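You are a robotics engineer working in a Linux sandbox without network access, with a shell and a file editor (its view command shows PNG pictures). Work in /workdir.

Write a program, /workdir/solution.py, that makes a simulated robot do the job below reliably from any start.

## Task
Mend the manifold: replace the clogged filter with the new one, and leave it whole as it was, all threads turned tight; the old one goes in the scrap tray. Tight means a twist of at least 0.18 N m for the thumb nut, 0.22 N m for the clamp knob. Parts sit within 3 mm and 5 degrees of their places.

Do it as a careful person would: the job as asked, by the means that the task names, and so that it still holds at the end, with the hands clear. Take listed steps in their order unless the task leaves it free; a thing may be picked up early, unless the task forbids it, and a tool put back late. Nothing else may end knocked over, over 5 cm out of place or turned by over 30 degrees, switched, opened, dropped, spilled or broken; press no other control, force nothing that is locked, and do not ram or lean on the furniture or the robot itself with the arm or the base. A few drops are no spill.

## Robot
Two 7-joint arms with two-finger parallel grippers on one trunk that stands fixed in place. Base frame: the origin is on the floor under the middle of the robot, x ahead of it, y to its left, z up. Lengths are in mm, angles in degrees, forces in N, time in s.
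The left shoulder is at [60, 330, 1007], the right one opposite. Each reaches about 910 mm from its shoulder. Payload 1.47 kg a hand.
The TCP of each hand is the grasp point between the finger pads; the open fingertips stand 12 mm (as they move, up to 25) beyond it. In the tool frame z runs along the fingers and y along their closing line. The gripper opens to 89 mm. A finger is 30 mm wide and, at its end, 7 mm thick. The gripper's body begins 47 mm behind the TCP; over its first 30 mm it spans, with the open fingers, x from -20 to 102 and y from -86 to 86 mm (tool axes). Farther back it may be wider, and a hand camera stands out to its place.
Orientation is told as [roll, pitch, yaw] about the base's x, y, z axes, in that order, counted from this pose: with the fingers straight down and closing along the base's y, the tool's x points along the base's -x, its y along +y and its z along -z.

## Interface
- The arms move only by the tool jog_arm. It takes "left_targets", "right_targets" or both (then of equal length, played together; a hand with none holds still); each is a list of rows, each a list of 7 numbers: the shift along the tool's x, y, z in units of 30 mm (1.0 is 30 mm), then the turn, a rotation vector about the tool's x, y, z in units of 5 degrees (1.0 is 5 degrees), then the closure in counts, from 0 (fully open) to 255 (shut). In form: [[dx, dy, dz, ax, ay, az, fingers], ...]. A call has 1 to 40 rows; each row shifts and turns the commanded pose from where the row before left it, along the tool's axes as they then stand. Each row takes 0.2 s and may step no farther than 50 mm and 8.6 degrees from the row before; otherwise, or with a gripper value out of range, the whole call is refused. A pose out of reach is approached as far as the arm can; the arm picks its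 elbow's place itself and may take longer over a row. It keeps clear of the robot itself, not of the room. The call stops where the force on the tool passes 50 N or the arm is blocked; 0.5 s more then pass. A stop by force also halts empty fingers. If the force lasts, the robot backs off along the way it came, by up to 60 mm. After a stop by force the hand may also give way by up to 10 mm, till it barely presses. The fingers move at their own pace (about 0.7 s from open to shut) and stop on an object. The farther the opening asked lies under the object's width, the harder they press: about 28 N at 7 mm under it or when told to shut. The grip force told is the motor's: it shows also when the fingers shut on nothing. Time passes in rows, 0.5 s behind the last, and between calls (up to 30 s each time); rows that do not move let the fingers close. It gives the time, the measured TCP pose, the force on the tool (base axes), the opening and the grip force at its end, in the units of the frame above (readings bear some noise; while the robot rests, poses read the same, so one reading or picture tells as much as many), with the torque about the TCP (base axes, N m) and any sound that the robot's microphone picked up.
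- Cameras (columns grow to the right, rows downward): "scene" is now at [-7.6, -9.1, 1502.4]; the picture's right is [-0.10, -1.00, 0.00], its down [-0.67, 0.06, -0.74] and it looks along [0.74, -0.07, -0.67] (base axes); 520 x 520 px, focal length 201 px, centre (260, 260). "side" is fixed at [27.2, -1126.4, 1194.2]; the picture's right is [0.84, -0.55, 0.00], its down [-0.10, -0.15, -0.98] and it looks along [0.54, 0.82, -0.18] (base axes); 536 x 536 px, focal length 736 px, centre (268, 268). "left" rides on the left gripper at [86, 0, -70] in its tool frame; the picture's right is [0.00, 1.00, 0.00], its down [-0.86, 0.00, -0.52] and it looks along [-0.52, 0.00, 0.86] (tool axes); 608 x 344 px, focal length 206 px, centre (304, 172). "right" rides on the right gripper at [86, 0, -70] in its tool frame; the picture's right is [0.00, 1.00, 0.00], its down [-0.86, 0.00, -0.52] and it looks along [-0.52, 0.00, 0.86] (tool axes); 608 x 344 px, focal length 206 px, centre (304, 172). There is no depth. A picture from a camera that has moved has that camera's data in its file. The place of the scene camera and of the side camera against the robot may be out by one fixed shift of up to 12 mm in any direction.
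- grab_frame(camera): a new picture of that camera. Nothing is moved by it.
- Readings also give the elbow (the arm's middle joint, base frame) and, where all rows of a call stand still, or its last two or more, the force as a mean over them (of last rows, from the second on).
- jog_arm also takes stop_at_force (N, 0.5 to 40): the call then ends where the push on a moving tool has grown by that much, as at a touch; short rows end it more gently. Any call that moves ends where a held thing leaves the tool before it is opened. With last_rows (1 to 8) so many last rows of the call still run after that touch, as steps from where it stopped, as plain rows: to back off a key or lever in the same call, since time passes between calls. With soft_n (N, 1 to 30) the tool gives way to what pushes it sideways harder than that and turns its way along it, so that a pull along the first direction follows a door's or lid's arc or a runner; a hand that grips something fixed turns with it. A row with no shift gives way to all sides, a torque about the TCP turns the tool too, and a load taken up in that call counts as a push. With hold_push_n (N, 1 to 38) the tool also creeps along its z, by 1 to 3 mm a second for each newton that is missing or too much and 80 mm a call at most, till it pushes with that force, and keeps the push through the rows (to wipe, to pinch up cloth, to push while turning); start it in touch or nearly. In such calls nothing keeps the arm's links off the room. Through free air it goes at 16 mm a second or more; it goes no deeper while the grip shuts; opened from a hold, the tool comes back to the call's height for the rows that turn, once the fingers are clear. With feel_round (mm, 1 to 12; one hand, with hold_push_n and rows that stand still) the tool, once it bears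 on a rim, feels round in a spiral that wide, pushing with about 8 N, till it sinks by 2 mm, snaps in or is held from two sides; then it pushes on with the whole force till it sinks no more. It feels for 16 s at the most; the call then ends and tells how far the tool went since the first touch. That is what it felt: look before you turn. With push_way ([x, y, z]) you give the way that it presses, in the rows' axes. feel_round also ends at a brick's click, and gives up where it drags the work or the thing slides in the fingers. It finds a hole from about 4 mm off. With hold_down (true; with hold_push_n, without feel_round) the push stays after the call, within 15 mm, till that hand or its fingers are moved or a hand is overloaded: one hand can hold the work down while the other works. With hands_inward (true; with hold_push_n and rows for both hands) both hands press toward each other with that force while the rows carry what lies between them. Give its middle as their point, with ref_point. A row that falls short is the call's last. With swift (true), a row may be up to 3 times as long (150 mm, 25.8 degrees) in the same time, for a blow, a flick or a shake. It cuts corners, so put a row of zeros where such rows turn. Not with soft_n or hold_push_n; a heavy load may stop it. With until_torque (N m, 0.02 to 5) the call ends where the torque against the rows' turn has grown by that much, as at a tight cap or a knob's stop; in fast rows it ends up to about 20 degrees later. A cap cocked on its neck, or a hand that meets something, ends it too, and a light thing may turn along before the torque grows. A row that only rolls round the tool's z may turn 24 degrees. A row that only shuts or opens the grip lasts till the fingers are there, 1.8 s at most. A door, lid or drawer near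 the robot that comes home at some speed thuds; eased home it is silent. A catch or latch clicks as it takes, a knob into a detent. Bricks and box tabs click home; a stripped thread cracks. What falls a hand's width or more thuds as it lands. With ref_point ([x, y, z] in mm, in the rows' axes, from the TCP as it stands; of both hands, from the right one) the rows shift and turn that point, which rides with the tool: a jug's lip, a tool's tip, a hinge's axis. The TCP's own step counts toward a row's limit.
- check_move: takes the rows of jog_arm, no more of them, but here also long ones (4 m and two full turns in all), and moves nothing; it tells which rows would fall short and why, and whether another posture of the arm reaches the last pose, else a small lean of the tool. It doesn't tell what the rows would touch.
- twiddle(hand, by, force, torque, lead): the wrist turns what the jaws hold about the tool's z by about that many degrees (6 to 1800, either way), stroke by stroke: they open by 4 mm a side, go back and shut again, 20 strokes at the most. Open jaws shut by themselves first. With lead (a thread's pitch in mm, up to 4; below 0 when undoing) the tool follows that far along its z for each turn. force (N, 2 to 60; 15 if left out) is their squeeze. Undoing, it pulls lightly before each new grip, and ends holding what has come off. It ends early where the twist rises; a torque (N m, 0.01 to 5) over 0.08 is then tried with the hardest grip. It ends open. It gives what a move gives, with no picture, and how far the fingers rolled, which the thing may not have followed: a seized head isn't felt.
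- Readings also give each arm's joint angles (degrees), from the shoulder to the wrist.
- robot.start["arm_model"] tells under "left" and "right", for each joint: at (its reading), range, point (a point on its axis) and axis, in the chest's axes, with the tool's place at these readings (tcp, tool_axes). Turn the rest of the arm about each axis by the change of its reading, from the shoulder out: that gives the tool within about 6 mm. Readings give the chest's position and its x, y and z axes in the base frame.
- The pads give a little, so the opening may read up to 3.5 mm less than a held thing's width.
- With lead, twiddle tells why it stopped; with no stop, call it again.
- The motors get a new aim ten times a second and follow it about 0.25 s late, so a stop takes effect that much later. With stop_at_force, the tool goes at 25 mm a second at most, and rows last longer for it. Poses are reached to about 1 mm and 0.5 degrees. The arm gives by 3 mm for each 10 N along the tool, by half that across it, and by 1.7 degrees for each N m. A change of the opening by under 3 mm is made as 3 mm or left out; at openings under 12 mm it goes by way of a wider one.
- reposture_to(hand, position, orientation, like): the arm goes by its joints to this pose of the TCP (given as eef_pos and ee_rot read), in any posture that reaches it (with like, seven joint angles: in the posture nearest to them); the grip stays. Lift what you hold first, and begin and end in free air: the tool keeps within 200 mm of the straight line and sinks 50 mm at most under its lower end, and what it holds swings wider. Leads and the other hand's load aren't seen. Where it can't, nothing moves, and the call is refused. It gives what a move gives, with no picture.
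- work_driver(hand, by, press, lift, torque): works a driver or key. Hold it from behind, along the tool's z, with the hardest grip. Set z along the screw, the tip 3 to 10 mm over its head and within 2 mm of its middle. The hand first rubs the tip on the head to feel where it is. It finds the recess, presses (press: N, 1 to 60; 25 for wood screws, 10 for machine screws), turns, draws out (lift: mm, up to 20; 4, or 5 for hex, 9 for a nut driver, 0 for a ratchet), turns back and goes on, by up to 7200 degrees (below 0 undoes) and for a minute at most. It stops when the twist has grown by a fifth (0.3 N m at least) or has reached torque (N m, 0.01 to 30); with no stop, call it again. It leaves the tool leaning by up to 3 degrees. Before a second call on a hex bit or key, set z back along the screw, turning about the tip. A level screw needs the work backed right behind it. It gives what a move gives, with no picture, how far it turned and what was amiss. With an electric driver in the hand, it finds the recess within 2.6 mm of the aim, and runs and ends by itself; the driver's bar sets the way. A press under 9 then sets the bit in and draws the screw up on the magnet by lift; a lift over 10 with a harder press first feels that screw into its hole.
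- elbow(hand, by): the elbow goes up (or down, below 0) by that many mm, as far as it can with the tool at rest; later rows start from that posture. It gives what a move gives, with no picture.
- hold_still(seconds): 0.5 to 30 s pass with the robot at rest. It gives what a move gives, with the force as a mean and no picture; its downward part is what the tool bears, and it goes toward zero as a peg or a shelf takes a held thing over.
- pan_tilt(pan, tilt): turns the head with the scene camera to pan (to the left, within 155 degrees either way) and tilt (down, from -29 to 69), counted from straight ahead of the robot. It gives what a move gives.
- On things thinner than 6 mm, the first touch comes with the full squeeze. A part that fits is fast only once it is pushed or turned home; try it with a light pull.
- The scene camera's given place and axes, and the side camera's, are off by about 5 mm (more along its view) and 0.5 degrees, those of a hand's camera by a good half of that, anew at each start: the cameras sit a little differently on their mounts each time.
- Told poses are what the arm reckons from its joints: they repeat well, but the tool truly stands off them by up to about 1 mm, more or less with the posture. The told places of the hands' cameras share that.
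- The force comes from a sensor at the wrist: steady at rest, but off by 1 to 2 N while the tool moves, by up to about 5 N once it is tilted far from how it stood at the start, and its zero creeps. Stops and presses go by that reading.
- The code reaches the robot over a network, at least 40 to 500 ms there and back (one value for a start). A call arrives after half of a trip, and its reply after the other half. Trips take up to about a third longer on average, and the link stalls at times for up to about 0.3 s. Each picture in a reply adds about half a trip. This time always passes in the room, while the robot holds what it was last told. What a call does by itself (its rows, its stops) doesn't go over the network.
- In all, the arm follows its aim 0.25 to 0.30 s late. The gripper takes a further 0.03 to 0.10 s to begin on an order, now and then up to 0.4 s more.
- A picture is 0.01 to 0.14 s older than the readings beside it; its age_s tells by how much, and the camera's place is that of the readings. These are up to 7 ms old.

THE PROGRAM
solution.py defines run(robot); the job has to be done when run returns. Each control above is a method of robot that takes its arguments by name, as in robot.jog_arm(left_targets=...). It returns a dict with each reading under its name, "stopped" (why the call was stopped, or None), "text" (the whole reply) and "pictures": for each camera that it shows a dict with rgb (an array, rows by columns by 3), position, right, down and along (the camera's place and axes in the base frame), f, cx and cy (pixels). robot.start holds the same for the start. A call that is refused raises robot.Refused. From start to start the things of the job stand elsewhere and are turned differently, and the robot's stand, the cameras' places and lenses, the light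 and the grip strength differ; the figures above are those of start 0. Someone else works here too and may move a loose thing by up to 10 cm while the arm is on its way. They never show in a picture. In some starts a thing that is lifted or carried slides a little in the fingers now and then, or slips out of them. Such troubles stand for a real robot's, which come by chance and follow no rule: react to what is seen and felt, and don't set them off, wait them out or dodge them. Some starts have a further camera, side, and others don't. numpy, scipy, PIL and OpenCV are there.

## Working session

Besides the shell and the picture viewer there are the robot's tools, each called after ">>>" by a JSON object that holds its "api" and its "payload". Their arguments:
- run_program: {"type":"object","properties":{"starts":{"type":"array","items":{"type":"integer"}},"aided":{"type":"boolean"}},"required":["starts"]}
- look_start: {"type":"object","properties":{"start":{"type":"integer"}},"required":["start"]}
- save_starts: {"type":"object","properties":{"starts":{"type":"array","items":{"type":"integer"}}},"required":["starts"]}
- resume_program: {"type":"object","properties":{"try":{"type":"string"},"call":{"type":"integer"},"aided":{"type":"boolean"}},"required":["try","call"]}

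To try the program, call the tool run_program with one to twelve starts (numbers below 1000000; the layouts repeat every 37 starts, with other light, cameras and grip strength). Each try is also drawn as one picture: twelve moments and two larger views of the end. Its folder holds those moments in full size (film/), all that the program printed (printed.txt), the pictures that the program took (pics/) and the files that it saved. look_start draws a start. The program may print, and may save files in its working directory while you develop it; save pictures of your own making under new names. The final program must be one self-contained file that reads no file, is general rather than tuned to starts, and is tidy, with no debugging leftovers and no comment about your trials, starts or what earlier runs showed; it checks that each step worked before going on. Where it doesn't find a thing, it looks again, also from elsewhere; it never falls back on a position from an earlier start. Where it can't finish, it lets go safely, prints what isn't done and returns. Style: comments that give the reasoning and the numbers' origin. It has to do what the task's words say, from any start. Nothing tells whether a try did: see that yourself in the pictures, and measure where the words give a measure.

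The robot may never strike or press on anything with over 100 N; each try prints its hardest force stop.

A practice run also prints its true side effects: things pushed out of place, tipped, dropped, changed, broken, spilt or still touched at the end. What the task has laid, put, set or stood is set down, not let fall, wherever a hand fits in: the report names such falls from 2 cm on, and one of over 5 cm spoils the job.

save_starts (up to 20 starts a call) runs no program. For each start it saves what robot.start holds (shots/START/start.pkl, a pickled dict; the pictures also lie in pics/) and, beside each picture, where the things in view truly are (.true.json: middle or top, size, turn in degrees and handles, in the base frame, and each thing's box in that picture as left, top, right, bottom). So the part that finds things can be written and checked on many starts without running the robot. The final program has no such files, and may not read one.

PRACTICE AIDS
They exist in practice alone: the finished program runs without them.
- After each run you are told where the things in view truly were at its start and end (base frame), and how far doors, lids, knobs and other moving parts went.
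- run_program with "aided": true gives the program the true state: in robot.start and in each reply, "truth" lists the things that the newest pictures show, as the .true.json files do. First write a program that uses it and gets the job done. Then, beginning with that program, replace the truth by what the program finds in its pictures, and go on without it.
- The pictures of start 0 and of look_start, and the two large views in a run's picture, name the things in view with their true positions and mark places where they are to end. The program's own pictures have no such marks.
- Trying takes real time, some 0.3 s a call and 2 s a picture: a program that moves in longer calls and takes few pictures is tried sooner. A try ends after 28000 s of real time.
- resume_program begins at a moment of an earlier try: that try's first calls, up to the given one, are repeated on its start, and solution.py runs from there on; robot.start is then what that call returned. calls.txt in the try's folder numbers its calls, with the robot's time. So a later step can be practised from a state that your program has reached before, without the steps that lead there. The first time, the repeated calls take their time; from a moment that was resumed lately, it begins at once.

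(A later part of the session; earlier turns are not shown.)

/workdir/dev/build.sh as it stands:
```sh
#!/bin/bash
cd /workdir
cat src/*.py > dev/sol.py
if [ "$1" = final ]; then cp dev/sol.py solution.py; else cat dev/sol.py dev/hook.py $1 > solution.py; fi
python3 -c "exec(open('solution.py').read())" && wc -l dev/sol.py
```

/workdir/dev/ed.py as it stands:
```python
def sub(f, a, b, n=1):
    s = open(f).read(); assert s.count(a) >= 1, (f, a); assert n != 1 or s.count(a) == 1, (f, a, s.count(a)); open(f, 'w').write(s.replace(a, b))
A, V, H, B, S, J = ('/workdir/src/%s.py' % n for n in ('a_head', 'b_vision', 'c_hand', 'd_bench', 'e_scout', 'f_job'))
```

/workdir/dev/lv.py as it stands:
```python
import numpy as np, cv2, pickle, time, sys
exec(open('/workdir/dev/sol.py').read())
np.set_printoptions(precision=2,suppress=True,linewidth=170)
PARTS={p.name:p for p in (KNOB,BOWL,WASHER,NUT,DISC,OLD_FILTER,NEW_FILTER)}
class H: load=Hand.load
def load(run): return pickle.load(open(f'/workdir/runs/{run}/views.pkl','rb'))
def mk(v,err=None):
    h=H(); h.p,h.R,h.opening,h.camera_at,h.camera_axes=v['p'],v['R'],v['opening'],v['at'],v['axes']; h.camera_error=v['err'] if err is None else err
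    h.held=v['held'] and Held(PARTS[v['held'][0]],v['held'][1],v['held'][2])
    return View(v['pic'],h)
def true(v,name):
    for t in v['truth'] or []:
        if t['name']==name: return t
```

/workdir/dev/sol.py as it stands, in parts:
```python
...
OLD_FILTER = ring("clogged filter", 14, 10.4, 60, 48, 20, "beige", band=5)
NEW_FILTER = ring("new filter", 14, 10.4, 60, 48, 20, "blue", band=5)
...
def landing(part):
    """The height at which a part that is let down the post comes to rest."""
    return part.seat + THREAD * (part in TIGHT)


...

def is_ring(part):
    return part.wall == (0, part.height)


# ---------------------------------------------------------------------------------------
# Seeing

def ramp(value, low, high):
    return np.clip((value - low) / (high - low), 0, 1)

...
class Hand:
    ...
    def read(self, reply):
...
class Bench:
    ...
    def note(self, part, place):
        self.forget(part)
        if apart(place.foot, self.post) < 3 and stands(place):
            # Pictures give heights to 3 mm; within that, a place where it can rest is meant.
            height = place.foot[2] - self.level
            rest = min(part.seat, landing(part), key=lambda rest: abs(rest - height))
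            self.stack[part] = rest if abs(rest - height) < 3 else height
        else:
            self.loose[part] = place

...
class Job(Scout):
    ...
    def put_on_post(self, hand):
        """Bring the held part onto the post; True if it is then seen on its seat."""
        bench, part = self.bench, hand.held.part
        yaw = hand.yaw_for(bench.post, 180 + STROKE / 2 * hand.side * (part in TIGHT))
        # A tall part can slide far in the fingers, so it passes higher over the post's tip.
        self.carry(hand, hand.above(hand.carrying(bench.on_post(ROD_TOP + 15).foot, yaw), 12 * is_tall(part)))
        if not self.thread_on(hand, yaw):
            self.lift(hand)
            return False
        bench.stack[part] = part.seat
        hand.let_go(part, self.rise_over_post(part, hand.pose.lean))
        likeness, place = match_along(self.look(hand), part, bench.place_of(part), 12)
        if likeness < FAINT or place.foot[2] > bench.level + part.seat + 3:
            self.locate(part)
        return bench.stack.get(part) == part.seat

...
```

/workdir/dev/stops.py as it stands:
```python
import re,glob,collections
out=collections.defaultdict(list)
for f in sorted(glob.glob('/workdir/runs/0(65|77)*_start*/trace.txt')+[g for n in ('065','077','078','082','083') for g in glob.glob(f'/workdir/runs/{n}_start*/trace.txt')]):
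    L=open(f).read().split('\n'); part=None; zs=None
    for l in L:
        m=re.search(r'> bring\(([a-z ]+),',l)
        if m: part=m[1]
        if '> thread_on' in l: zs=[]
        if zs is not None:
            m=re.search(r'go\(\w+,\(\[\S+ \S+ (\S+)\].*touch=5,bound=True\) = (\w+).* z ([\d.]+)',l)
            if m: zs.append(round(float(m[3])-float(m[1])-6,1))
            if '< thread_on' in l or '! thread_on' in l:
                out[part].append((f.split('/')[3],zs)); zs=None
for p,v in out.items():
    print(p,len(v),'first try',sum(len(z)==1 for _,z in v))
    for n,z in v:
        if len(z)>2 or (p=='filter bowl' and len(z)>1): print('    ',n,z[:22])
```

```bash
cd /workdir; sed -n 1160,1216p runs/088_start1046/trace.txt | cut -c1-190; cat dev/vv.py | head -30
```

```text
  631.6 #304    go(right,([726.01 -206.29 844.60],-156.02,10.00),pace=18) = True err [-0.11 -0.31 0.70] z 845.3 yaw -156 F [0.00 -0.10 0.70] M -0.010 w 27.2 g 27.6 J [6, 40, 4, 82, 0, 47, -1
  633.6 #305    go(right,([726.01 -206.29 924.60],-156.02,10.00),pace=35) = True err [0.89 -0.31 0.40] z 925.0 yaw -156 F [-0.20 -0.50 1.10] M 0.010 w 27.2 g 27.7 J [6, 36, 4, 75, 0, 58, -14
  635.9 #306    go(right,([687.73 -50.94 986.60],-156.02,10.00),pace=35) = True err [-0.23 0.24 0.70] z 987.3 yaw -156 F [0.10 -0.40 1.10] M 0.000 w 27.2 g 28.4 J [20, 37, 5, 64, -3, 68, 1]
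  635.9 #306   > thread_on(right,-156.02)
  635.9 #306    > check_grip(right)
  635.9 #307     view47 right
  635.9 #307       match view47 new filter 0.82 at [689.74 -49.71 922.88] axis [-0.00 -0.00 1.00] moved [0.00 0.00 0.26]
  635.9 #307    < check_grip = view47 
  638.1 #308    go(right,([687.73 -50.94 962.60],-156.02,10.00)) = True err [-0.13 -0.36 -0.70] z 961.9 yaw -156 F [-0.40 -0.10 0.80] M -0.010 w 27.2 g 27.6 J [20, 37, 5, 68, -3, 64, 2]
  655.2 #310    go(right,([687.73 -50.94 846.60],-156.02,10.00),pace=1.50,touch=5,bound=True) = False err [0.00 0.00 0.00] z 852.8 yaw -156 F [1.00 -0.30 2.40] M 0.000 w 27.2 g 28.0 J [20, 4
  655.2 #310   < thread_on = True 
  659.4 #312   go(right,([686.50 -51.20 931.17],-156.10,10.10),pace=10) = True err [-0.80 -0.80 -0.17] z 931.0 yaw -156 F [0.00 -0.40 1.20] M 0.000 w 41.6 g 0.0 J [20, 37, 5, 73, -4, 59, 2]
  659.4 #313   view48 right
  659.4 #313     match view48 filter bowl 0.90 at [641.32 101.42 739.92] axis [0.00 0.00 1.00] moved [0.34 0.34 0.00]
  659.4 #313     match view48 thumb nut 0.88 at [638.93 -281.43 739.92] axis [0.00 0.00 1.00] moved [0.71 0.00 0.00]
  659.4 #313     match view48 fiber washer 0.83 at [719.43 -201.97 739.92] axis [0.00 0.00 1.00] moved [0.85 -0.21 0.00]
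  659.4 #313     match view48 end disc 0.89 at [738.64 -282.93 739.92] axis [0.00 0.00 1.00] moved [0.79 0.00 0.00]
  659.4 #313     match view48 clamp knob 0.85 at [639.31 -201.69 739.92] axis [0.00 0.00 1.00] moved [0.82 -0.45 0.00]
  659.4 #313     match view48 new filter 0.74 at [689.97 -49.94 792.10] axis [0.00 0.00 1.00] moved [0.00 0.00 4.17]
  659.4 #313   > locate(new filter)
  662.9 #315    > examine(new filter,[689.97 -49.94 817.92])
  665.7 #316     go(right,([640.01 -82.39 920.38],-111.02,40),pace=35) = True err [0.19 -1.01 -0.08] z 920.3 yaw -111 F [0.00 -0.50 1.60] M 0.000 w 69.4 g 0.0 J [-20, 26, 40, 109, 31, 29, -8
  667.3 #317     go(right,([640.01 -82.39 875.38],-111.02,40),pace=35) = True err [-0.71 -0.11 -1.08] z 874.3 yaw -111 F [-0.20 -0.60 0.80] M -0.010 w 69.4 g 0.0 J [-19, 31, 40, 110, 32, 23,
  667.3 #318     view49 right
  667.3 #318       match view49 filter bowl 0.85 at [641.17 101.26 739.92] axis [0.00 0.00 1.00] moved [-0.16 -0.16 0.00]
  667.3 #318       match view49 end disc 0.49 at [641.87 -197.38 739.92] axis [0.00 0.00 1.00] moved [1.23 -26.45 0.00]
  671.7 #319     go(right,([632.42 -65.32 875.38],-201.02,40),pace=35) = True err [0.48 0.12 0.42] z 875.8 yaw -201 F [-0.10 0.00 1.30] M -0.010 w 69.4 g 0.0 J [92, 58, -70, 109, 39, 26, 33]
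  671.7 #320     view50 right
  671.7 #320       match view50 thumb nut 0.95 at [638.76 -280.41 739.92] axis [0.00 0.00 1.00] moved [-0.18 1.01 0.00]
  671.7 #320       match view50 fiber washer 0.89 at [718.69 -201.03 739.92] axis [0.00 0.00 1.00] moved [-0.75 0.93 0.00]
  671.7 #320       match view50 end disc 0.87 at [738.45 -281.66 739.92] axis [0.00 0.00 1.00] moved [-0.19 1.27 0.00]
  671.7 #320       match view50 clamp knob 0.92 at [638.80 -200.56 739.92] axis [0.00 0.00 1.00] moved [-0.51 1.14 0.00]
  671.7 #320       match view50 filter bowl 0.70 at [641.43 102.68 739.92] axis [0.00 0.00 1.00] moved [0.27 1.42 0.00]
  671.7 #320       fit (view49,view50) new filter from [689.97 -49.94 817.92]: 0.78 middle [688.86 -50.68 816.92] axis [0.00 0.00 1.00]
  671.7 #320       match view49 new filter 0.79 at [689.97 -49.94 783.70] axis [0.00 0.00 1.00] moved [0.00 0.00 -57.72]
  671.7 #320       match view50 new filter 0.82 at [689.97 -49.94 784.83] axis [0.00 0.00 1.00] moved [0.00 0.00 -56.59]
  671.7 #320    < examine = (0.81,([689.97 -49.94 784.26],[0.00 0.00 1.00])) 
  671.7 #320   < locate = None stack middle [689.97 -49.94 814.26] axis [0.00 0.00 1.00]
  671.7 #320  < put_on_post = False 
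  671.7 #320  > locate(new filter,trusting=True)
  677.5 #322   > examine(new filter,[689.97 -49.94 814.26])
  681.2 #323    go(right,([640.01 -82.39 871.72],-111.02,40),pace=35) = True err [-0.21 0.09 0.38] z 872.1 yaw -111 F [-0.10 -0.50 1.00] M 0.010 w 69.4 g 0.0 J [-19, 31, 40, 111, 32, 23, -84
  681.2 #324    view51 right
  681.2 #324      match view51 filter bowl 0.83 at [641.28 102.21 739.92] axis [0.00 0.00 1.00] moved [-0.16 -0.47 0.00]
  685.7 #325    go(right,([632.42 -65.32 871.72],-201.02,40),pace=35) = True err [-0.22 -0.08 0.38] z 872.1 yaw -201 F [0.00 -0.30 1.00] M 0.010 w 69.4 g 0.2 J [92, 59, -70, 109, 42, 26, 32]
  685.7 #326    view52 right
  685.7 #326      match view52 thumb nut 0.96 at [638.76 -280.24 739.92] axis [0.00 0.00 1.00] moved [0.00 0.18 0.00]
  685.7 #326      match view52 fiber washer 0.88 at [719.05 -200.67 739.92] axis [0.00 0.00 1.00] moved [0.37 0.37 0.00]
  685.7 #326      match view52 end disc 0.89 at [738.63 -281.28 739.92] axis [0.00 0.00 1.00] moved [0.19 0.37 0.00]
  685.7 #326      match view52 clamp knob 0.91 at [638.80 -200.22 739.92] axis [0.00 0.00 1.00] moved [0.00 0.33 0.00]
  685.7 #326      match view52 filter bowl 0.70 at [641.28 103.61 739.92] axis [0.00 0.00 1.00] moved [0.00 1.40 0.00]
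  685.7 #326      fit (view51,view52) new filter from [689.97 -49.94 814.26]: 0.79 middle [689.14 -50.56 818.16] axis [0.00 0.00 1.00]
  685.7 #326      match view51 new filter 0.80 at [689.97 -49.94 786.62] axis [0.00 0.00 1.00] moved [0.00 0.00 -54.80]
  685.7 #326      match view52 new filter 0.79 at [689.97 -49.94 785.35] axis [0.00 0.00 1.00] moved [0.00 0.00 -56.08]
  685.7 #326   < examine = (0.79,([689.97 -49.94 785.98],[0.00 0.00 1.00])) 
  685.7 #326  < locate = None stack middle [689.97 -49.94 817.92] axis [0.00 0.00 1.00]
  685.7 #326  > take_off(new filter,fn)
"""vv.py run x,y,z half views... -> dev/m.png crops round a point"""
exec(open('/workdir/dev/lv.py').read())
Vs=load(sys.argv[1]); c=np.array(eval(sys.argv[2]),float); half=int(sys.argv[3]); ims=[]
for i in map(int,sys.argv[4:]):
    v=Vs[i]; u=mk(v).project(c); im=np.asarray(v['pic']['rgb'],np.uint8)
    crop=cv2.getRectSubPix(im,(2*half,2*half),(float(u[0]),float(u[1]))); crop=cv2.resize(crop,(400,400),interpolation=cv2.INTER_CUBIC); cv2.putText(crop,str(i),(5,18),0,.6,(255,255,0),2); ims.append(crop)
while len(ims)%3: ims.append(np.zeros_like(ims[0]))
cv2.imwrite('/workdir/dev/m.png',np.vstack([np.hstack(ims[i:i+3]) for i in range(0,len(ims),3)])[...,::-1])
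```

```bash
cd /workdir; sed -i "s/('065','077','078','082','083')/('065','077','078','082','083','087','088')/; s/if len(z)>2 or (p=='filter bowl' and len(z)>1)/if len(z)>1/" dev/stops.py; python3 dev/stops.py | cut -c1-150; python3 - <<'E'
import re,glob,collections
out=collections.defaultdict(list)
for f in sorted(g for n in ('065','077','078','082','083','087','088') for g in glob.glob(f'/workdir/runs/{n}_start*/trace.txt')):
    L=open(f).read().split('\n')
    for i,l in enumerate(L):
        if '< thread_on = True' in l:
            for k in L[i:i+14]:
                m=re.search(r'match view\d+ ([a-z ]+) ([\d.]+) at .* moved \[-?0.00 -?0.00 (\S+)\]',k)
                if m and '< put_on_post' not in k: out[m[1]].append((float(m[3]),float(m[2])))
                if 'put_on_post' in k or 'locate' in k: break
import numpy as np
for p,v in out.items():
    v=np.array(v); print(p,len(v),'dz pct',np.percentile(v[:,0],[0,5,50,95,100]).round(1),'like',np.percentile(v[:,1],[0,5,50]).round(2))
E
```

```text
new filter 87 first try 72
     065_start1008 [12.4, 0.7]
     077_start1014 [59.5, 0.0]
     077_start1018 [59.5, 0.3]
     078_start1026 [19.7, 0.2]
     078_start1027 [59.5, 0.2]
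     082_start1045 [55.9, 11.4, -0.7]
     083_start1048 [64.0, 63.9, 63.8, 63.9, 64.0, 63.8, 64.0, 63.8, 19.1, 4.7, 4.8, 6.2, 4.7, 7.3, 4.6, 4.7, 4.6, 4.8, 7.0, 4.7, 4.6, 4.6]
     083_start1048 [59.5, 0.2]
     083_start1051 [59.1, 0.2]
     083_start1055 [59.6, 6.9, 0.3]
     083_start1056 [59.5, 0.1]
     087_start1059 [59.5, 0.0]
     087_start1064 [58.2, 0.1]
     088_start1046 [55.7, 55.8, -3.8]
     088_start1046 [55.2, 55.2, -4.3]
end disc 82 first try 70
     065_start1000 [3.0, -0.1]
     065_start1003 [2.8, 3.1, 2.7, 3.6, 3.7, 0.1]
     065_start1004 [3.2, 0.1]
     065_start1008 [14.5, 2.7, 2.8, 3.4, -0.2]
     082_start1036 [15.0, 0.2]
     082_start1040 [14.1, -0.4]
     082_start1043 [3.2, 0.0]
     083_start1057 [14.7, 0.0]
     087_start1064 [14.5, 0.2]
     087_start1066 [14.9, 0.2]
     088_start1071 [14.3, 0.0]
     088_start1075 [14.5, 0.0]
thumb nut 82 first try 82
filter bowl 84 first try 64
     065_start1001 [5.2, 0.2]
     065_start1011 [17.9, 0.2]
     077_start1012 [16.7, 0.2]
     077_start1016 [18.3, -1.2]
     082_start1036 [4.0, 0.2]
     082_start1038 [18.2, 4.5, 0.1]
     082_start1041 [5.3, -0.1]
     082_start1042 [5.1, -0.3]
     082_start1043 [4.1, 0.0]
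     083_start1048 [19.1, 3.1, 3.9, 3.7, 3.6, 3.6, 3.4, 3.7, 4.3, 5.4, 5.4, 5.2, 2.1, 1.7]
     083_start1053 [17.6, 5.0, 6.6, 6.5, 6.5, 6.7, 6.5, 6.4, 4.2, 5.2, 5.4, 5.1, 5.5, 4.5, 4.8, 5.5, 5.2, 5.4, 5.2, 5.5, 0.5]
     083_start1055 [5.6, 1.2]
     083_start1057 [4.4, 0.3]
     083_start1083 [18.0, 4.7, 5.5, 5.4, 5.4, 5.3, 5.4, 5.3, 12.2, 12.2, 13.9, 13.6, 12.0, 12.1, 12.0, 13.2, 15.7, 17.9, 17.3, 17.6, 5.2, 5.2]
     083_start1083 [17.7, 0.2]
     087_start1060 [16.7, 0.0]
     088_start1046 [18.0, -0.1]
     088_start1048 [17.5, 2.3, 0.0]
     088_start1075 [4.2, -0.3]
     088_start1077 [4.9, -0.1]
fiber washer 82 first try 78
     065_start1003 [13.3, 13.1, 13.2, 13.8, 14.3, -0.3]
     077_start1018 [13.0, 13.2, 13.6, 13.4, 13.2, -0.1]
     077_start1023 [13.6, -1.5]
     078_start1030 [14.3, 14.4, 14.5, 14.6, 14.3, 0.2]
clamp knob 82 first try 82
new filter 86 dz pct [-4.3 -2.8 -1.2  4.1  5. ] like [0.61 0.64 0.68]
end disc 85 dz pct [-1.4 -1.1 -0.2  0.5  1. ] like [0.66 0.67 0.72]
thumb nut 89 dz pct [-4.1 -2.7 -1.4  0.8  1.3] like [0.67 0.69 0.74]
filter bowl 107 dz pct [-1.  -1.   0.2  1.5  4.8] like [0.48 0.63 0.76]
fiber washer 88 dz pct [-0.3 -0.2  0.4  1.   1.8] like [0.56 0.57 0.64]
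clamp knob 99 dz pct [-1.  -0.6 -0.1  0.4  0.6] like [0.78 0.86 0.94]
```

```bash
cd /workdir; python3 - <<'E'
exec(open('/workdir/dev/ed.py').read())
sub(A,'''def is_ring(part):
    return part.wall == (0, part.height)
''','''def is_ring(part):
    return part.wall == (0, part.height)


def height_error(part):
    """How far a picture may be out about a part's height on the post. A filter has 1.3 mm of
    play there, which a steep view takes for up to 5 mm of height."""
    return 6 if part in (OLD_FILTER, NEW_FILTER) else 3
''')
sub(B,'''            # Pictures give heights to 3 mm; within that, a place where it can rest is meant.
            height = place.foot[2] - self.level
            rest = min(part.seat, landing(part), key=lambda rest: abs(rest - height))
            self.stack[part] = rest if abs(rest - height) < 3 else height
''','''            # Near a place where it can rest, that one is meant; nothing goes below its seat.
            height = max(place.foot[2] - self.level, part.seat)
            rest = min(part.seat, landing(part), key=lambda rest: abs(rest - height))
            self.stack[part] = rest if abs(rest - height) < height_error(part) else height
''')
sub(J,'''place.foot[2] > bench.level + part.seat + 3:''','''place.foot[2] > bench.level + part.seat + height_error(part):''')
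E
dev/build.sh; awk 'length>112' dev/sol.py; for r in 1048 1053 1072; do echo == $r; grep -n -E "Dropped|SOUND|> locate|< locate|> bring|< examine|< thread_on" runs/088_start$r/trace.txt | cut -c1-150 | grep -B1 -A1 -E "Dropped|locate|examine" ; done
```

```text
1664 dev/sol.py
== 1048
225:  269.3 #147 > bring(thumb nut,fn,None)
300:  392.3 #206    ! go(right,([759.19 -269.35 807.80],-40.08,0.00),pace=18) Dropped the thumb nut slipped from the fingers
301:  392.3 #206   ! carry(right,([759.19 -269.35 807.80],-40.08,0.00)) Dropped the thumb nut slipped from the fingers
302:  392.3 #206  ! park(right,fn) Dropped the thumb nut slipped from the fingers
305:  395.2 #208  > locate(thumb nut,trusting=True)
321:  404.8 #214   < examine = (0.94,([759.66 -266.16 739.72],[0.00 0.00 1.00])) 
322:  404.8 #214  < locate = None loose middle [759.66 -266.16 745.22] axis [0.00 0.00 1.00]
392:  443.2 #237 > bring(end disc,fn,None)
--
542:  582.6 #305   < thread_on = True 
551:  586.4 #308   > locate(new filter)
565:  596.9 #315    < examine = (0.83,([689.65 -49.74 784.89],[0.00 0.00 1.00])) 
566:  596.9 #315   < locate = None stack middle [689.65 -49.74 817.72] axis [0.00 0.00 1.00]
568:  596.9 #315 > bring(end disc,fn,fn)
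--
643:  659.0 #345 > bring(thumb nut,fn,fn)
667:  669.4 #352  > locate(thumb nut,trusting=True)
682:  678.1 #358   < examine = (0.00,([759.05 -339.44 739.72],[0.00 0.00 1.00])) 
707:  690.7 #364   < examine = (0.93,([823.92 -309.29 739.72],[0.00 0.00 1.00])) 
708:  690.7 #364  < locate = None loose middle [823.92 -309.29 745.22] axis [0.00 0.00 1.00]
902:  752.4 #402    ! go(right,([758.78 -409.91 806.60],-186.52,0),pace=5,touch=15) Dropped the thumb nut slipped from the fingers
903:  752.4 #402   ! lift(right) Dropped the thumb nut slipped from the fingers
904:  752.4 #402  ! pick(thumb nut,fn) Dropped the thumb nut slipped from the fingers
907:  755.3 #404  > locate(thumb nut,trusting=False)
919:  763.5 #410   < examine = (0.95,([758.42 -409.87 739.72],[0.00 0.00 1.00])) 
920:  763.5 #410  < locate = None loose middle [758.42 -409.87 745.22] axis [0.00 0.00 1.00]
1025:  913.0 #482   < thread_on = True 
== 1053
753:  853.5 #442   < thread_on = True 
759:  857.5 #445   > locate(filter bowl)
777:  871.4 #455    < examine = (0.82,([690.19 50.09 785.84],[0.00 0.00 1.00])) 
778:  871.4 #455   < locate = None stack middle [690.19 50.09 831.43] axis [0.00 0.00 1.00]
780:  871.4 #455 > bring(fiber washer,fn,fn)
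== 1072
1108:  686.9 #335 > bring(thumb nut,fn,fn)
1132:  698.2 #342  > locate(thumb nut,trusting=True)
1149:  714.5 #352   < examine = (0.96,([648.12 -240.62 739.93],[0.00 0.00 1.00])) 
1150:  714.5 #352  < locate = None loose middle [648.12 -240.62 745.43] axis [0.00 0.00 1.00]
1251:  879.4 #423   < thread_on = True 
```

>>> {"api": "run_program", "payload": {"starts": [1079,1080,1081,1082,1084,1085,1086,1087,1088,1089,1090,1091]}}

```text
start 1079: the program ran to its end; ended at 989 s after 561 calls; force stops 0; side effects: none; picture: runs/089_start1079/film.png
truly, at the start (base frame, mm): bowl seal middle [640.0, -50.0, 782.0], turned -90.0 degrees; new filter middle [533.0, -172.0, 770.0], turned 113.0 degrees; filter bowl middle [640.0, -50.0, 831.0], turned -90.0 degrees; fiber washer middle [640.0, -50.0, 880.0], turned -90.0 degrees; clamp knob middle [640.0, -50.0, 894.0], turned -90.0 degrees; scrap top [710.0, 157.0, 744.0], turned -93.0 degrees
truly, at the end (base frame, mm): bowl seal middle [640.0, -50.0, 782.0], turned -90.0 degrees; new filter middle [640.0, -50.0, 818.0], turned 121.0 degrees; end disc middle [640.0, -50.0, 851.0], turned -75.0 degrees; filter bowl middle [640.0, -50.0, 831.0], turned -105.0 degrees; fiber washer middle [640.0, -50.0, 880.0], turned -76.0 degrees; clamp knob middle [640.0, -50.0, 894.0], turned -74.0 degrees; clogged filter middle [711.0, 157.0, 774.0], turned -94.0 degrees; scrap top [710.0, 157.0, 744.0], turned -93.0 degrees
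t 988.8 calls 561 views 77 cpu 22

start 1080: the program ran to its end; ended at 1026 s after 529 calls; force stops 0; side effects: none; picture: runs/089_start1080/film.png
truly, at the start (base frame, mm): bowl seal middle [690.0, -100.0, 782.0], turned -90.0 degrees; new filter middle [624.0, -394.0, 770.0], turned -122.0 degrees; filter bowl middle [690.0, -100.0, 831.0], turned -90.0 degrees; fiber washer middle [690.0, -100.0, 880.0], turned -90.0 degrees; clamp knob middle [690.0, -100.0, 894.0], turned -90.0 degrees; scrap top [744.0, 129.0, 744.0], turned -87.0 degrees
truly, at the end (base frame, mm): bowl seal middle [690.0, -100.0, 782.0], turned -90.0 degrees; new filter middle [691.0, -100.0, 818.0], turned -96.0 degrees; filter bowl middle [690.0, -100.0, 831.0], turned -105.0 degrees; fiber washer middle [690.0, -100.0, 880.0], turned -75.0 degrees; clamp knob middle [690.0, -100.0, 894.0], turned -68.0 degrees; clogged filter middle [742.0, 125.0, 774.0], turned -91.0 degrees; scrap top [744.0, 129.0, 744.0], turned -87.0 degrees
t 1026.4 calls 529 views 77 cpu 22

start 1081: the program ran to its end; ended at 1317 s after 665 calls; force stops 0; side effects: none; picture: runs/089_start1081/film.png
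truly, at the start (base frame, mm): bowl seal middle [640.0, -150.0, 782.0], turned -90.0 degrees; new filter middle [646.0, -265.0, 770.0], turned -131.0 degrees; filter bowl middle [640.0, -150.0, 831.0], turned -90.0 degrees; fiber washer middle [640.0, -150.0, 880.0], turned -90.0 degrees; clamp knob middle [640.0, -150.0, 894.0], turned -90.0 degrees; scrap top [629.0, 182.0, 744.0], turned -79.0 degrees
truly, at the end (base frame, mm): bowl seal middle [640.0, -150.0, 782.0], turned -90.0 degrees; new filter middle [641.0, -150.0, 818.0], turned -121.0 degrees; end disc middle [640.0, -150.0, 851.0], turned -45.0 degrees; filter bowl middle [640.0, -150.0, 831.0], turned -79.0 degrees; fiber washer middle [640.0, -150.0, 880.0], turned -90.0 degrees; thumb nut middle [640.0, -150.0, 859.0], turned -36.0 degrees; clamp knob middle [640.0, -150.0, 894.0], turned -94.0 degrees; clogged filter middle [627.0, 184.0, 774.0], turned -93.0 degrees; scrap top [629.0, 182.0, 744.0], turned -79.0 degrees; scrap tray middle [629.0, 182.0, 755.0], turned -79.0 degrees
Note: the thumb nut slipped from the fingers.
t 1316.7 calls 665 views 87 cpu 26

start 1082: the program ran to its end; ended at 1019 s after 583 calls; force stops 0; side effects: none; picture: runs/089_start1082/film.png
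truly, at the start (base frame, mm): bowl seal middle [640.0, 50.0, 782.0], turned -90.0 degrees; new filter middle [709.0, -322.0, 770.0], turned 132.0 degrees; filter bowl middle [640.0, 50.0, 831.0], turned -90.0 degrees; fiber washer middle [640.0, 50.0, 880.0], turned -90.0 degrees; clamp knob middle [640.0, 50.0, 894.0], turned -90.0 degrees; scrap top [572.0, 346.0, 744.0], turned -100.0 degrees; scrap tray middle [572.0, 346.0, 755.0], turned -100.0 degrees
truly, at the end (base frame, mm): bowl seal middle [640.0, 50.0, 782.0], turned -90.0 degrees; new filter middle [640.0, 50.0, 818.0], turned 156.0 degrees; filter bowl middle [640.0, 50.0, 831.0], turned -76.0 degrees; fiber washer middle [640.0, 50.0, 880.0], turned -105.0 degrees; clamp knob middle [640.0, 50.0, 894.0], turned -87.0 degrees; clogged filter middle [577.0, 345.0, 774.0], turned -93.0 degrees; scrap top [572.0, 346.0, 744.0], turned -100.0 degrees; scrap tray middle [572.0, 346.0, 755.0], turned -100.0 degrees
t 1019.2 calls 583 views 84 cpu 24

start 1084: the program ran to its end; ended at 1057 s after 591 calls; force stops 0; side effects: none; picture: runs/089_start1084/film.png
truly, at the start (base frame, mm): bowl seal middle [640.0, 50.0, 782.0], turned -90.0 degrees; new filter middle [574.0, -52.0, 770.0], turned 37.0 degrees; filter bowl middle [640.0, 50.0, 831.0], turned -90.0 degrees; fiber washer middle [640.0, 50.0, 880.0], turned -90.0 degrees; clamp knob middle [640.0, 50.0, 894.0], turned -90.0 degrees; scrap top [608.0, 254.0, 744.0], turned -109.0 degrees
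truly, at the end (base frame, mm): bowl seal middle [640.0, 50.0, 782.0], turned -90.0 degrees; new filter middle [640.0, 51.0, 818.0], turned 48.0 degrees; filter bowl middle [640.0, 50.0, 831.0], turned -116.0 degrees; fiber washer middle [640.0, 50.0, 880.0], turned -120.0 degrees; clamp knob middle [640.0, 50.0, 894.0], turned -90.0 degrees; clogged filter middle [608.0, 253.0, 774.0], turned -95.0 degrees; scrap top [608.0, 254.0, 744.0], turned -109.0 degrees; scrap tray middle [608.0, 254.0, 755.0], turned -109.0 degrees
Note: the thumb nut slipped from the fingers.
t 1056.5 calls 591 views 87 cpu 32

start 1085: the program ran to its end; ended at 992 s after 564 calls; force stops 0; side effects: none; picture: runs/089_start1085/film.png
truly, at the start (base frame, mm): bowl seal middle [690.0, -50.0, 782.0], turned -90.0 degrees; new filter middle [770.0, -395.0, 770.0], turned -107.0 degrees; filter bowl middle [690.0, -50.0, 831.0], turned -90.0 degrees; fiber washer middle [690.0, -50.0, 880.0], turned -90.0 degrees; clamp knob middle [690.0, -50.0, 894.0], turned -90.0 degrees; scrap top [680.0, 163.0, 744.0], turned -121.0 degrees
truly, at the end (base frame, mm): bowl seal middle [690.0, -50.0, 782.0], turned -90.0 degrees; new filter middle [689.0, -51.0, 818.0], turned -79.0 degrees; filter bowl middle [690.0, -50.0, 831.0], turned -60.0 degrees; fiber washer middle [690.0, -50.0, 880.0], turned -90.0 degrees; clamp knob middle [690.0, -50.0, 894.0], turned -74.0 degrees; clogged filter middle [678.0, 164.0, 774.0], turned -90.0 degrees; scrap top [680.0, 163.0, 744.0], turned -121.0 degrees; scrap tray middle [680.0, 163.0, 755.0], turned -121.0 degrees
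t 991.7 calls 564 views 77 cpu 24

start 1086: the program ran to its end; ended at 955 s after 555 calls; force stops 0; side effects: none; picture: runs/089_start1086/film.png
truly, at the start (base frame, mm): bowl seal middle [640.0, 50.0, 782.0], turned -90.0 degrees; new filter middle [672.0, -106.0, 770.0], turned -147.0 degrees; filter bowl middle [640.0, 50.0, 831.0], turned -90.0 degrees; fiber washer middle [640.0, 50.0, 880.0], turned -90.0 degrees; clamp knob middle [640.0, 50.0, 894.0], turned -90.0 degrees; scrap top [653.0, 340.0, 744.0], turned -61.0 degrees
truly, at the end (base frame, mm): bowl seal middle [640.0, 50.0, 782.0], turned -90.0 degrees; new filter middle [639.0, 50.0, 818.0], turned -136.0 degrees; filter bowl middle [640.0, 51.0, 831.0], turned -135.0 degrees; fiber washer middle [640.0, 50.0, 880.0], turned -60.0 degrees; clamp knob middle [640.0, 50.0, 894.0], turned -89.0 degrees; clogged filter middle [652.0, 349.0, 774.0], turned -93.0 degrees; scrap top [653.0, 340.0, 744.0], turned -61.0 degrees; scrap tray middle [653.0, 340.0, 755.0], turned -61.0 degrees
t 955.4 calls 555 views 77 cpu 22

start 1087: the program ran to its end; ended at 985 s after 569 calls; force stops 0; side effects: none; picture: runs/089_start1087/film.png
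truly, at the start (base frame, mm): bowl seal middle [640.0, 50.0, 782.0], turned -90.0 degrees; new filter middle [575.0, -94.0, 770.0], turned 122.0 degrees; filter bowl middle [640.0, 50.0, 831.0], turned -90.0 degrees; fiber washer middle [640.0, 50.0, 880.0], turned -90.0 degrees; clamp knob middle [640.0, 50.0, 894.0], turned -90.0 degrees; scrap top [798.0, 374.0, 744.0], turned -71.0 degrees
truly, at the end (base frame, mm): bowl seal middle [640.0, 50.0, 782.0], turned -90.0 degrees; new filter middle [640.0, 49.0, 818.0], turned 137.0 degrees; filter bowl middle [640.0, 50.0, 831.0], turned -120.0 degrees; fiber washer middle [640.0, 50.0, 880.0], turned -105.0 degrees; clamp knob middle [640.0, 50.0, 894.0], turned -87.0 degrees; clogged filter middle [797.0, 378.0, 774.0], turned -46.0 degrees; scrap top [798.0, 374.0, 744.0], turned -71.0 degrees
t 984.9 calls 569 views 78 cpu 23

start 1088: the program ran to its end; ended at 1071 s after 609 calls; force stops 0; side effects: none; picture: runs/089_start1088/film.png
truly, at the start (base frame, mm): bowl seal middle [640.0, 0.0, 782.0], turned -90.0 degrees; new filter middle [703.0, -281.0, 770.0], turned 79.0 degrees; filter bowl middle [640.0, 0.0, 831.0], turned -90.0 degrees; fiber washer middle [640.0, 0.0, 880.0], turned -90.0 degrees; clamp knob middle [640.0, 0.0, 894.0], turned -90.0 degrees; scrap top [662.0, 263.0, 744.0], turned -71.0 degrees
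truly, at the end (base frame, mm): bowl seal middle [640.0, 0.0, 782.0], turned -90.0 degrees; new filter middle [641.0, -1.0, 818.0], turned 97.0 degrees; filter bowl middle [640.0, 0.0, 831.0], turned -124.0 degrees; fiber washer middle [640.0, 0.0, 880.0], turned -75.0 degrees; clamp knob middle [640.0, 0.0, 894.0], turned -131.0 degrees; clogged filter middle [662.0, 268.0, 774.0], turned -104.0 degrees; scrap top [662.0, 263.0, 744.0], turned -71.0 degrees; scrap tray middle [662.0, 263.0, 755.0], turned -71.0 degrees
t 1070.5 calls 609 views 93 cpu 35

start 1089: the program ran to its end; ended at 1013 s after 581 calls; force stops 0; side effects: none; picture: runs/089_start1089/film.png
truly, at the start (base frame, mm): bowl seal middle [640.0, -100.0, 782.0], turned -90.0 degrees; new filter middle [743.0, -312.0, 770.0], turned -57.0 degrees; filter bowl middle [640.0, -100.0, 831.0], turned -90.0 degrees; fiber washer middle [640.0, -100.0, 880.0], turned -90.0 degrees; clamp knob middle [640.0, -100.0, 894.0], turned -90.0 degrees; scrap top [675.0, 145.0, 744.0], turned -99.0 degrees
truly, at the end (base frame, mm): bowl seal middle [640.0, -100.0, 782.0], turned -90.0 degrees; new filter middle [640.0, -100.0, 818.0], turned -37.0 degrees; end disc middle [640.0, -100.0, 851.0], turned -105.0 degrees; filter bowl middle [640.0, -100.0, 831.0], turned -60.0 degrees; fiber washer middle [640.0, -100.0, 880.0], turned -75.0 degrees; clamp knob middle [640.0, -100.0, 894.0], turned -70.0 degrees; clogged filter middle [673.0, 142.0, 774.0], turned -89.0 degrees; scrap top [675.0, 145.0, 744.0], turned -99.0 degrees
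t 1012.6 calls 581 views 77 cpu 21

start 1090: the program ran to its end; ended at 639 s after 373 calls; force stops 0; side effects: mf nut on the floor; picture: runs/089_start1090/film.png
truly, at the start (base frame, mm): bowl seal middle [690.0, 50.0, 782.0], turned -90.0 degrees; new filter middle [685.0, -110.0, 770.0], turned 48.0 degrees; filter bowl middle [690.0, 50.0, 831.0], turned -90.0 degrees; fiber washer middle [690.0, 50.0, 880.0], turned -90.0 degrees; clamp knob middle [690.0, 50.0, 894.0], turned -90.0 degrees; scrap top [726.0, 390.0, 744.0], turned -89.0 degrees
truly, at the end (base frame, mm): bowl seal middle [690.0, 50.0, 782.0], turned -90.0 degrees; new filter middle [685.0, -110.0, 770.0], turned 48.0 degrees; end disc middle [690.0, 50.0, 851.0], turned -90.0 degrees; filter bowl middle [639.0, 521.0, 787.0], turned -83.0 degrees; fiber washer middle [730.0, 200.0, 742.0], turned -93.0 degrees; clamp knob middle [641.0, 200.0, 752.0], turned 178.0 degrees; clogged filter middle [690.0, 50.0, 818.0], turned -90.0 degrees; scrap top [726.0, 390.0, 744.0], turned -89.0 degrees; scrap tray middle [726.0, 390.0, 755.0], turned -89.0 degrees
Note: the filter bowl slipped from the fingers.
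Note: the thumb nut slipped from the fingers.
Stopped: the thumb nut is out of reach.
Not done: take off the thumb nut; take off the end disc; put the clogged filter in the scrap tray; fit the new filter; fit the end disc; fit the thumb nut; fit the filter bowl; fit the fiber washer; fit the clamp knob.
t 639.2 calls 373 views 65 cpu 49

start 1091: the program ran to its end; ended at 1247 s after 590 calls; force stops 0; side effects: none; picture: runs/089_start1091/film.png
truly, at the start (base frame, mm): bowl seal middle [640.0, -50.0, 782.0], turned -90.0 degrees; new filter middle [723.0, -433.0, 770.0], turned -27.0 degrees; filter bowl middle [640.0, -50.0, 831.0], turned -90.0 degrees; fiber washer middle [640.0, -50.0, 880.0], turned -90.0 degrees; clamp knob middle [640.0, -50.0, 894.0], turned -90.0 degrees; scrap top [717.0, 252.0, 744.0], turned -83.0 degrees
truly, at the end (base frame, mm): bowl seal middle [640.0, -50.0, 782.0], turned -90.0 degrees; new filter middle [641.0, -50.0, 818.0], turned 8.0 degrees; end disc middle [640.0, -50.0, 851.0], turned -75.0 degrees; filter bowl middle [640.0, -50.0, 831.0], turned -104.0 degrees; fiber washer middle [640.0, -50.0, 880.0], turned -76.0 degrees; thumb nut middle [640.0, -50.0, 859.0], turned -20.0 degrees; clamp knob middle [640.0, -50.0, 894.0], turned -74.0 degrees; clogged filter middle [716.0, 249.0, 774.0], turned -89.0 degrees; scrap top [717.0, 252.0, 744.0], turned -83.0 degrees; scrap tray middle [717.0, 252.0, 755.0], turned -83.0 degrees
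t 1246.7 calls 590 views 83 cpu 25
```

```bash
cd /workdir; python3 dev/verify.py 089; grep -n -E "Dropped|SOUND|> locate|< locate|> bring|< examine|< park|< pick|< measure|< thread_on|< best_grasp|Trouble|Mishap|< free_spot" runs/089_start1090/trace.txt | cut -c1-170
```

```text
089_start1079 thumb max 0.36 last 0.36 n 48 z 141.1 | clamp max 0.39 last 0.38 n 33 z 177.5 | sounds [] locates 0 mishaps 0
089_start1080 thumb max 0.34 last 0.34 n 25 z 141.1 | clamp max 0.38 last 0.37 n 32 z 176.2 | sounds [] locates 0 mishaps 0
089_start1081 thumb max 0.38 last 0.38 n 69 z 141.1 | clamp max 0.41 last 0.41 n 36 z 176.2 | sounds [] locates 1 mishaps 0
089_start1082 thumb max 0.33 last 0.33 n 43 z 141.5 | clamp max 0.46 last 0.46 n 34 z 176.1 | sounds [] locates 0 mishaps 0
089_start1084 thumb max 0.36 last 0.36 n 32 z 140.5 | clamp max 0.38 last 0.38 n 35 z 175.6 | sounds [] locates 1 mishaps 0
089_start1085 thumb max 0.35 last 0.35 n 46 z 140.9 | clamp max 0.40 last 0.38 n 37 z 175.6 | sounds [] locates 0 mishaps 0
089_start1086 thumb max 0.36 last 0.36 n 32 z 141.3 | clamp max 0.42 last 0.40 n 35 z 176.6 | sounds [] locates 0 mishaps 0
089_start1087 thumb max 0.37 last 0.37 n 44 z 141.3 | clamp max 0.37 last 0.37 n 34 z 176.1 | sounds [] locates 0 mishaps 0
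089_start1088 thumb max 0.34 last 0.34 n 32 z 141.6 | clamp max 0.46 last 0.46 n 33 z 176.4 | sounds [] locates 1 mishaps 0
089_start1089 thumb max 0.38 last 0.38 n 75 z 141.3 | clamp max 0.39 last 0.37 n 30 z 176.9 | sounds [] locates 0 mishaps 0
089_start1090  | sounds ['heard: thud', 'heard: thud'] locates 2 mishaps 0
089_start1091 thumb max 0.35 last 0.33 n 50 z 141.0 | clamp max 0.41 last 0.41 n 36 z 175.5 | sounds [] locates 0 mishaps 0
61:   63.2 #42  > bring(clamp knob,fn,None)
130:  167.3 #99    < free_spot = ([639.60 200.04 740.12],([639.68 199.80 775.50],287.37,0.00)) 
146:  180.2 #108  < park = True 
147:  180.2 #108 > bring(fiber washer,fn,None)
169:  194.6 #118   < free_spot = ([729.60 200.04 740.12],([729.34 200.17 765.90],154.02,0.00)) 
186:  208.5 #128  < park = True 
187:  208.5 #128 > bring(filter bowl,fn,None)
200:  223.7 #137    ! go(left,([688.58 50.49 991.55],156.03,10),pace=5,touch=15) Dropped the filter bowl slipped from the fingers
201:  223.7 #137   ! lift(left) Dropped the filter bowl slipped from the fingers
202:  223.7 #137  ! take_off(filter bowl,fn) Dropped the filter bowl slipped from the fingers
205:  226.8 #139  > locate(filter bowl,trusting=True)
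222:  236.4 #147   < examine = (0.72,([689.60 50.04 790.38],[0.00 0.00 1.00])) 
223:  236.4 #147  < locate = None stack middle [689.60 50.04 837.38] axis [0.00 0.00 1.00]
247:  259.4 #157   < free_spot = ([639.60 520.04 740.12],([637.86 520.92 823.94],153.16,10.00)) 
267:  278.4 #169  < park = True 
268:  278.4 #169 > bring(thumb nut,fn,None)
338:  383.0 #226   < free_spot = ([629.60 280.04 740.12],([629.59 279.95 768.10],265.00,0.00)) 
341:  385.0 #227       SOUND heard: thud
342:  385.0 #227    ! go(left,([649.23 204.77 933.10],291.03,0),pace=35) Dropped the thumb nut slipped from the fingers
343:  385.0 #227   ! carry(left,([629.59 279.95 808.10],265.00,0.00)) Dropped the thumb nut slipped from the fingers
344:  385.0 #227  ! park(left,fn) Dropped the thumb nut slipped from the fingers
347:  387.8 #229  > locate(thumb nut,trusting=True)
348:  389.0 #230     SOUND heard: thud
363:  400.6 #237   < examine = (0.00,([651.68 202.60 758.55],[-0.30 0.69 0.66])) 
389:  416.0 #246   < examine = (0.00,([682.65 96.03 771.18],[1.00 0.01 0.00])) 
405:  425.4 #252   < examine = (0.00,([697.29 -2.43 730.62],[0.01 0.98 -0.21])) 
434:  442.9 #263   < examine = (0.00,([696.08 94.83 753.12],[-0.99 0.13 0.00])) 
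451:  453.7 #271   < examine = (0.00,([688.79 14.64 753.12],[-0.72 -0.69 0.00])) 
475:  484.2 #288   < examine = (0.00,([696.97 4.69 768.71],[-0.95 0.06 -0.32])) 
501:  500.3 #296   < examine = (0.00,([693.01 93.03 753.12],[0.05 -1.00 0.00])) 
519:  513.0 #304   < examine = (0.00,([684.50 2.40 768.65],[1.00 0.05 0.00])) 
536:  530.8 #313   < examine = (0.22,([701.70 -3.93 778.83],[-0.38 0.38 0.84])) 
577:  557.3 #328   < examine = (0.00,([685.16 91.35 753.12],[0.40 -0.91 0.00])) 
592:  573.4 #337   < examine = (0.00,([670.74 -134.05 740.12],[0.00 0.00 1.00])) 
604:  583.9 #343   < examine = (0.00,([692.91 6.57 753.12],[0.00 1.00 0.00])) 
618:  597.6 #351   < examine = (0.03,([655.44 -23.72 753.12],[-0.05 1.00 0.00])) 
644:  625.7 #367   < examine = (0.68,([775.72 796.22 753.12],[-0.02 1.00 0.00])) 
653:  632.8 #371   < examine = (0.77,([850.88 820.79 751.20],[-0.10 0.96 0.27])) 
654:  632.8 #371  < locate = None loose middle [850.35 826.06 752.69] axis [-0.10 0.96 0.27]
659:  632.8 #371   ! best_grasp(thumb nut,fn) Trouble the thumb nut is out of reach
660:  632.8 #371  ! pick(thumb nut,fn) Trouble the thumb nut is out of reach
661:  632.8 #371 ! bring(thumb nut,fn,None) Trouble the thumb nut is out of reach
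```

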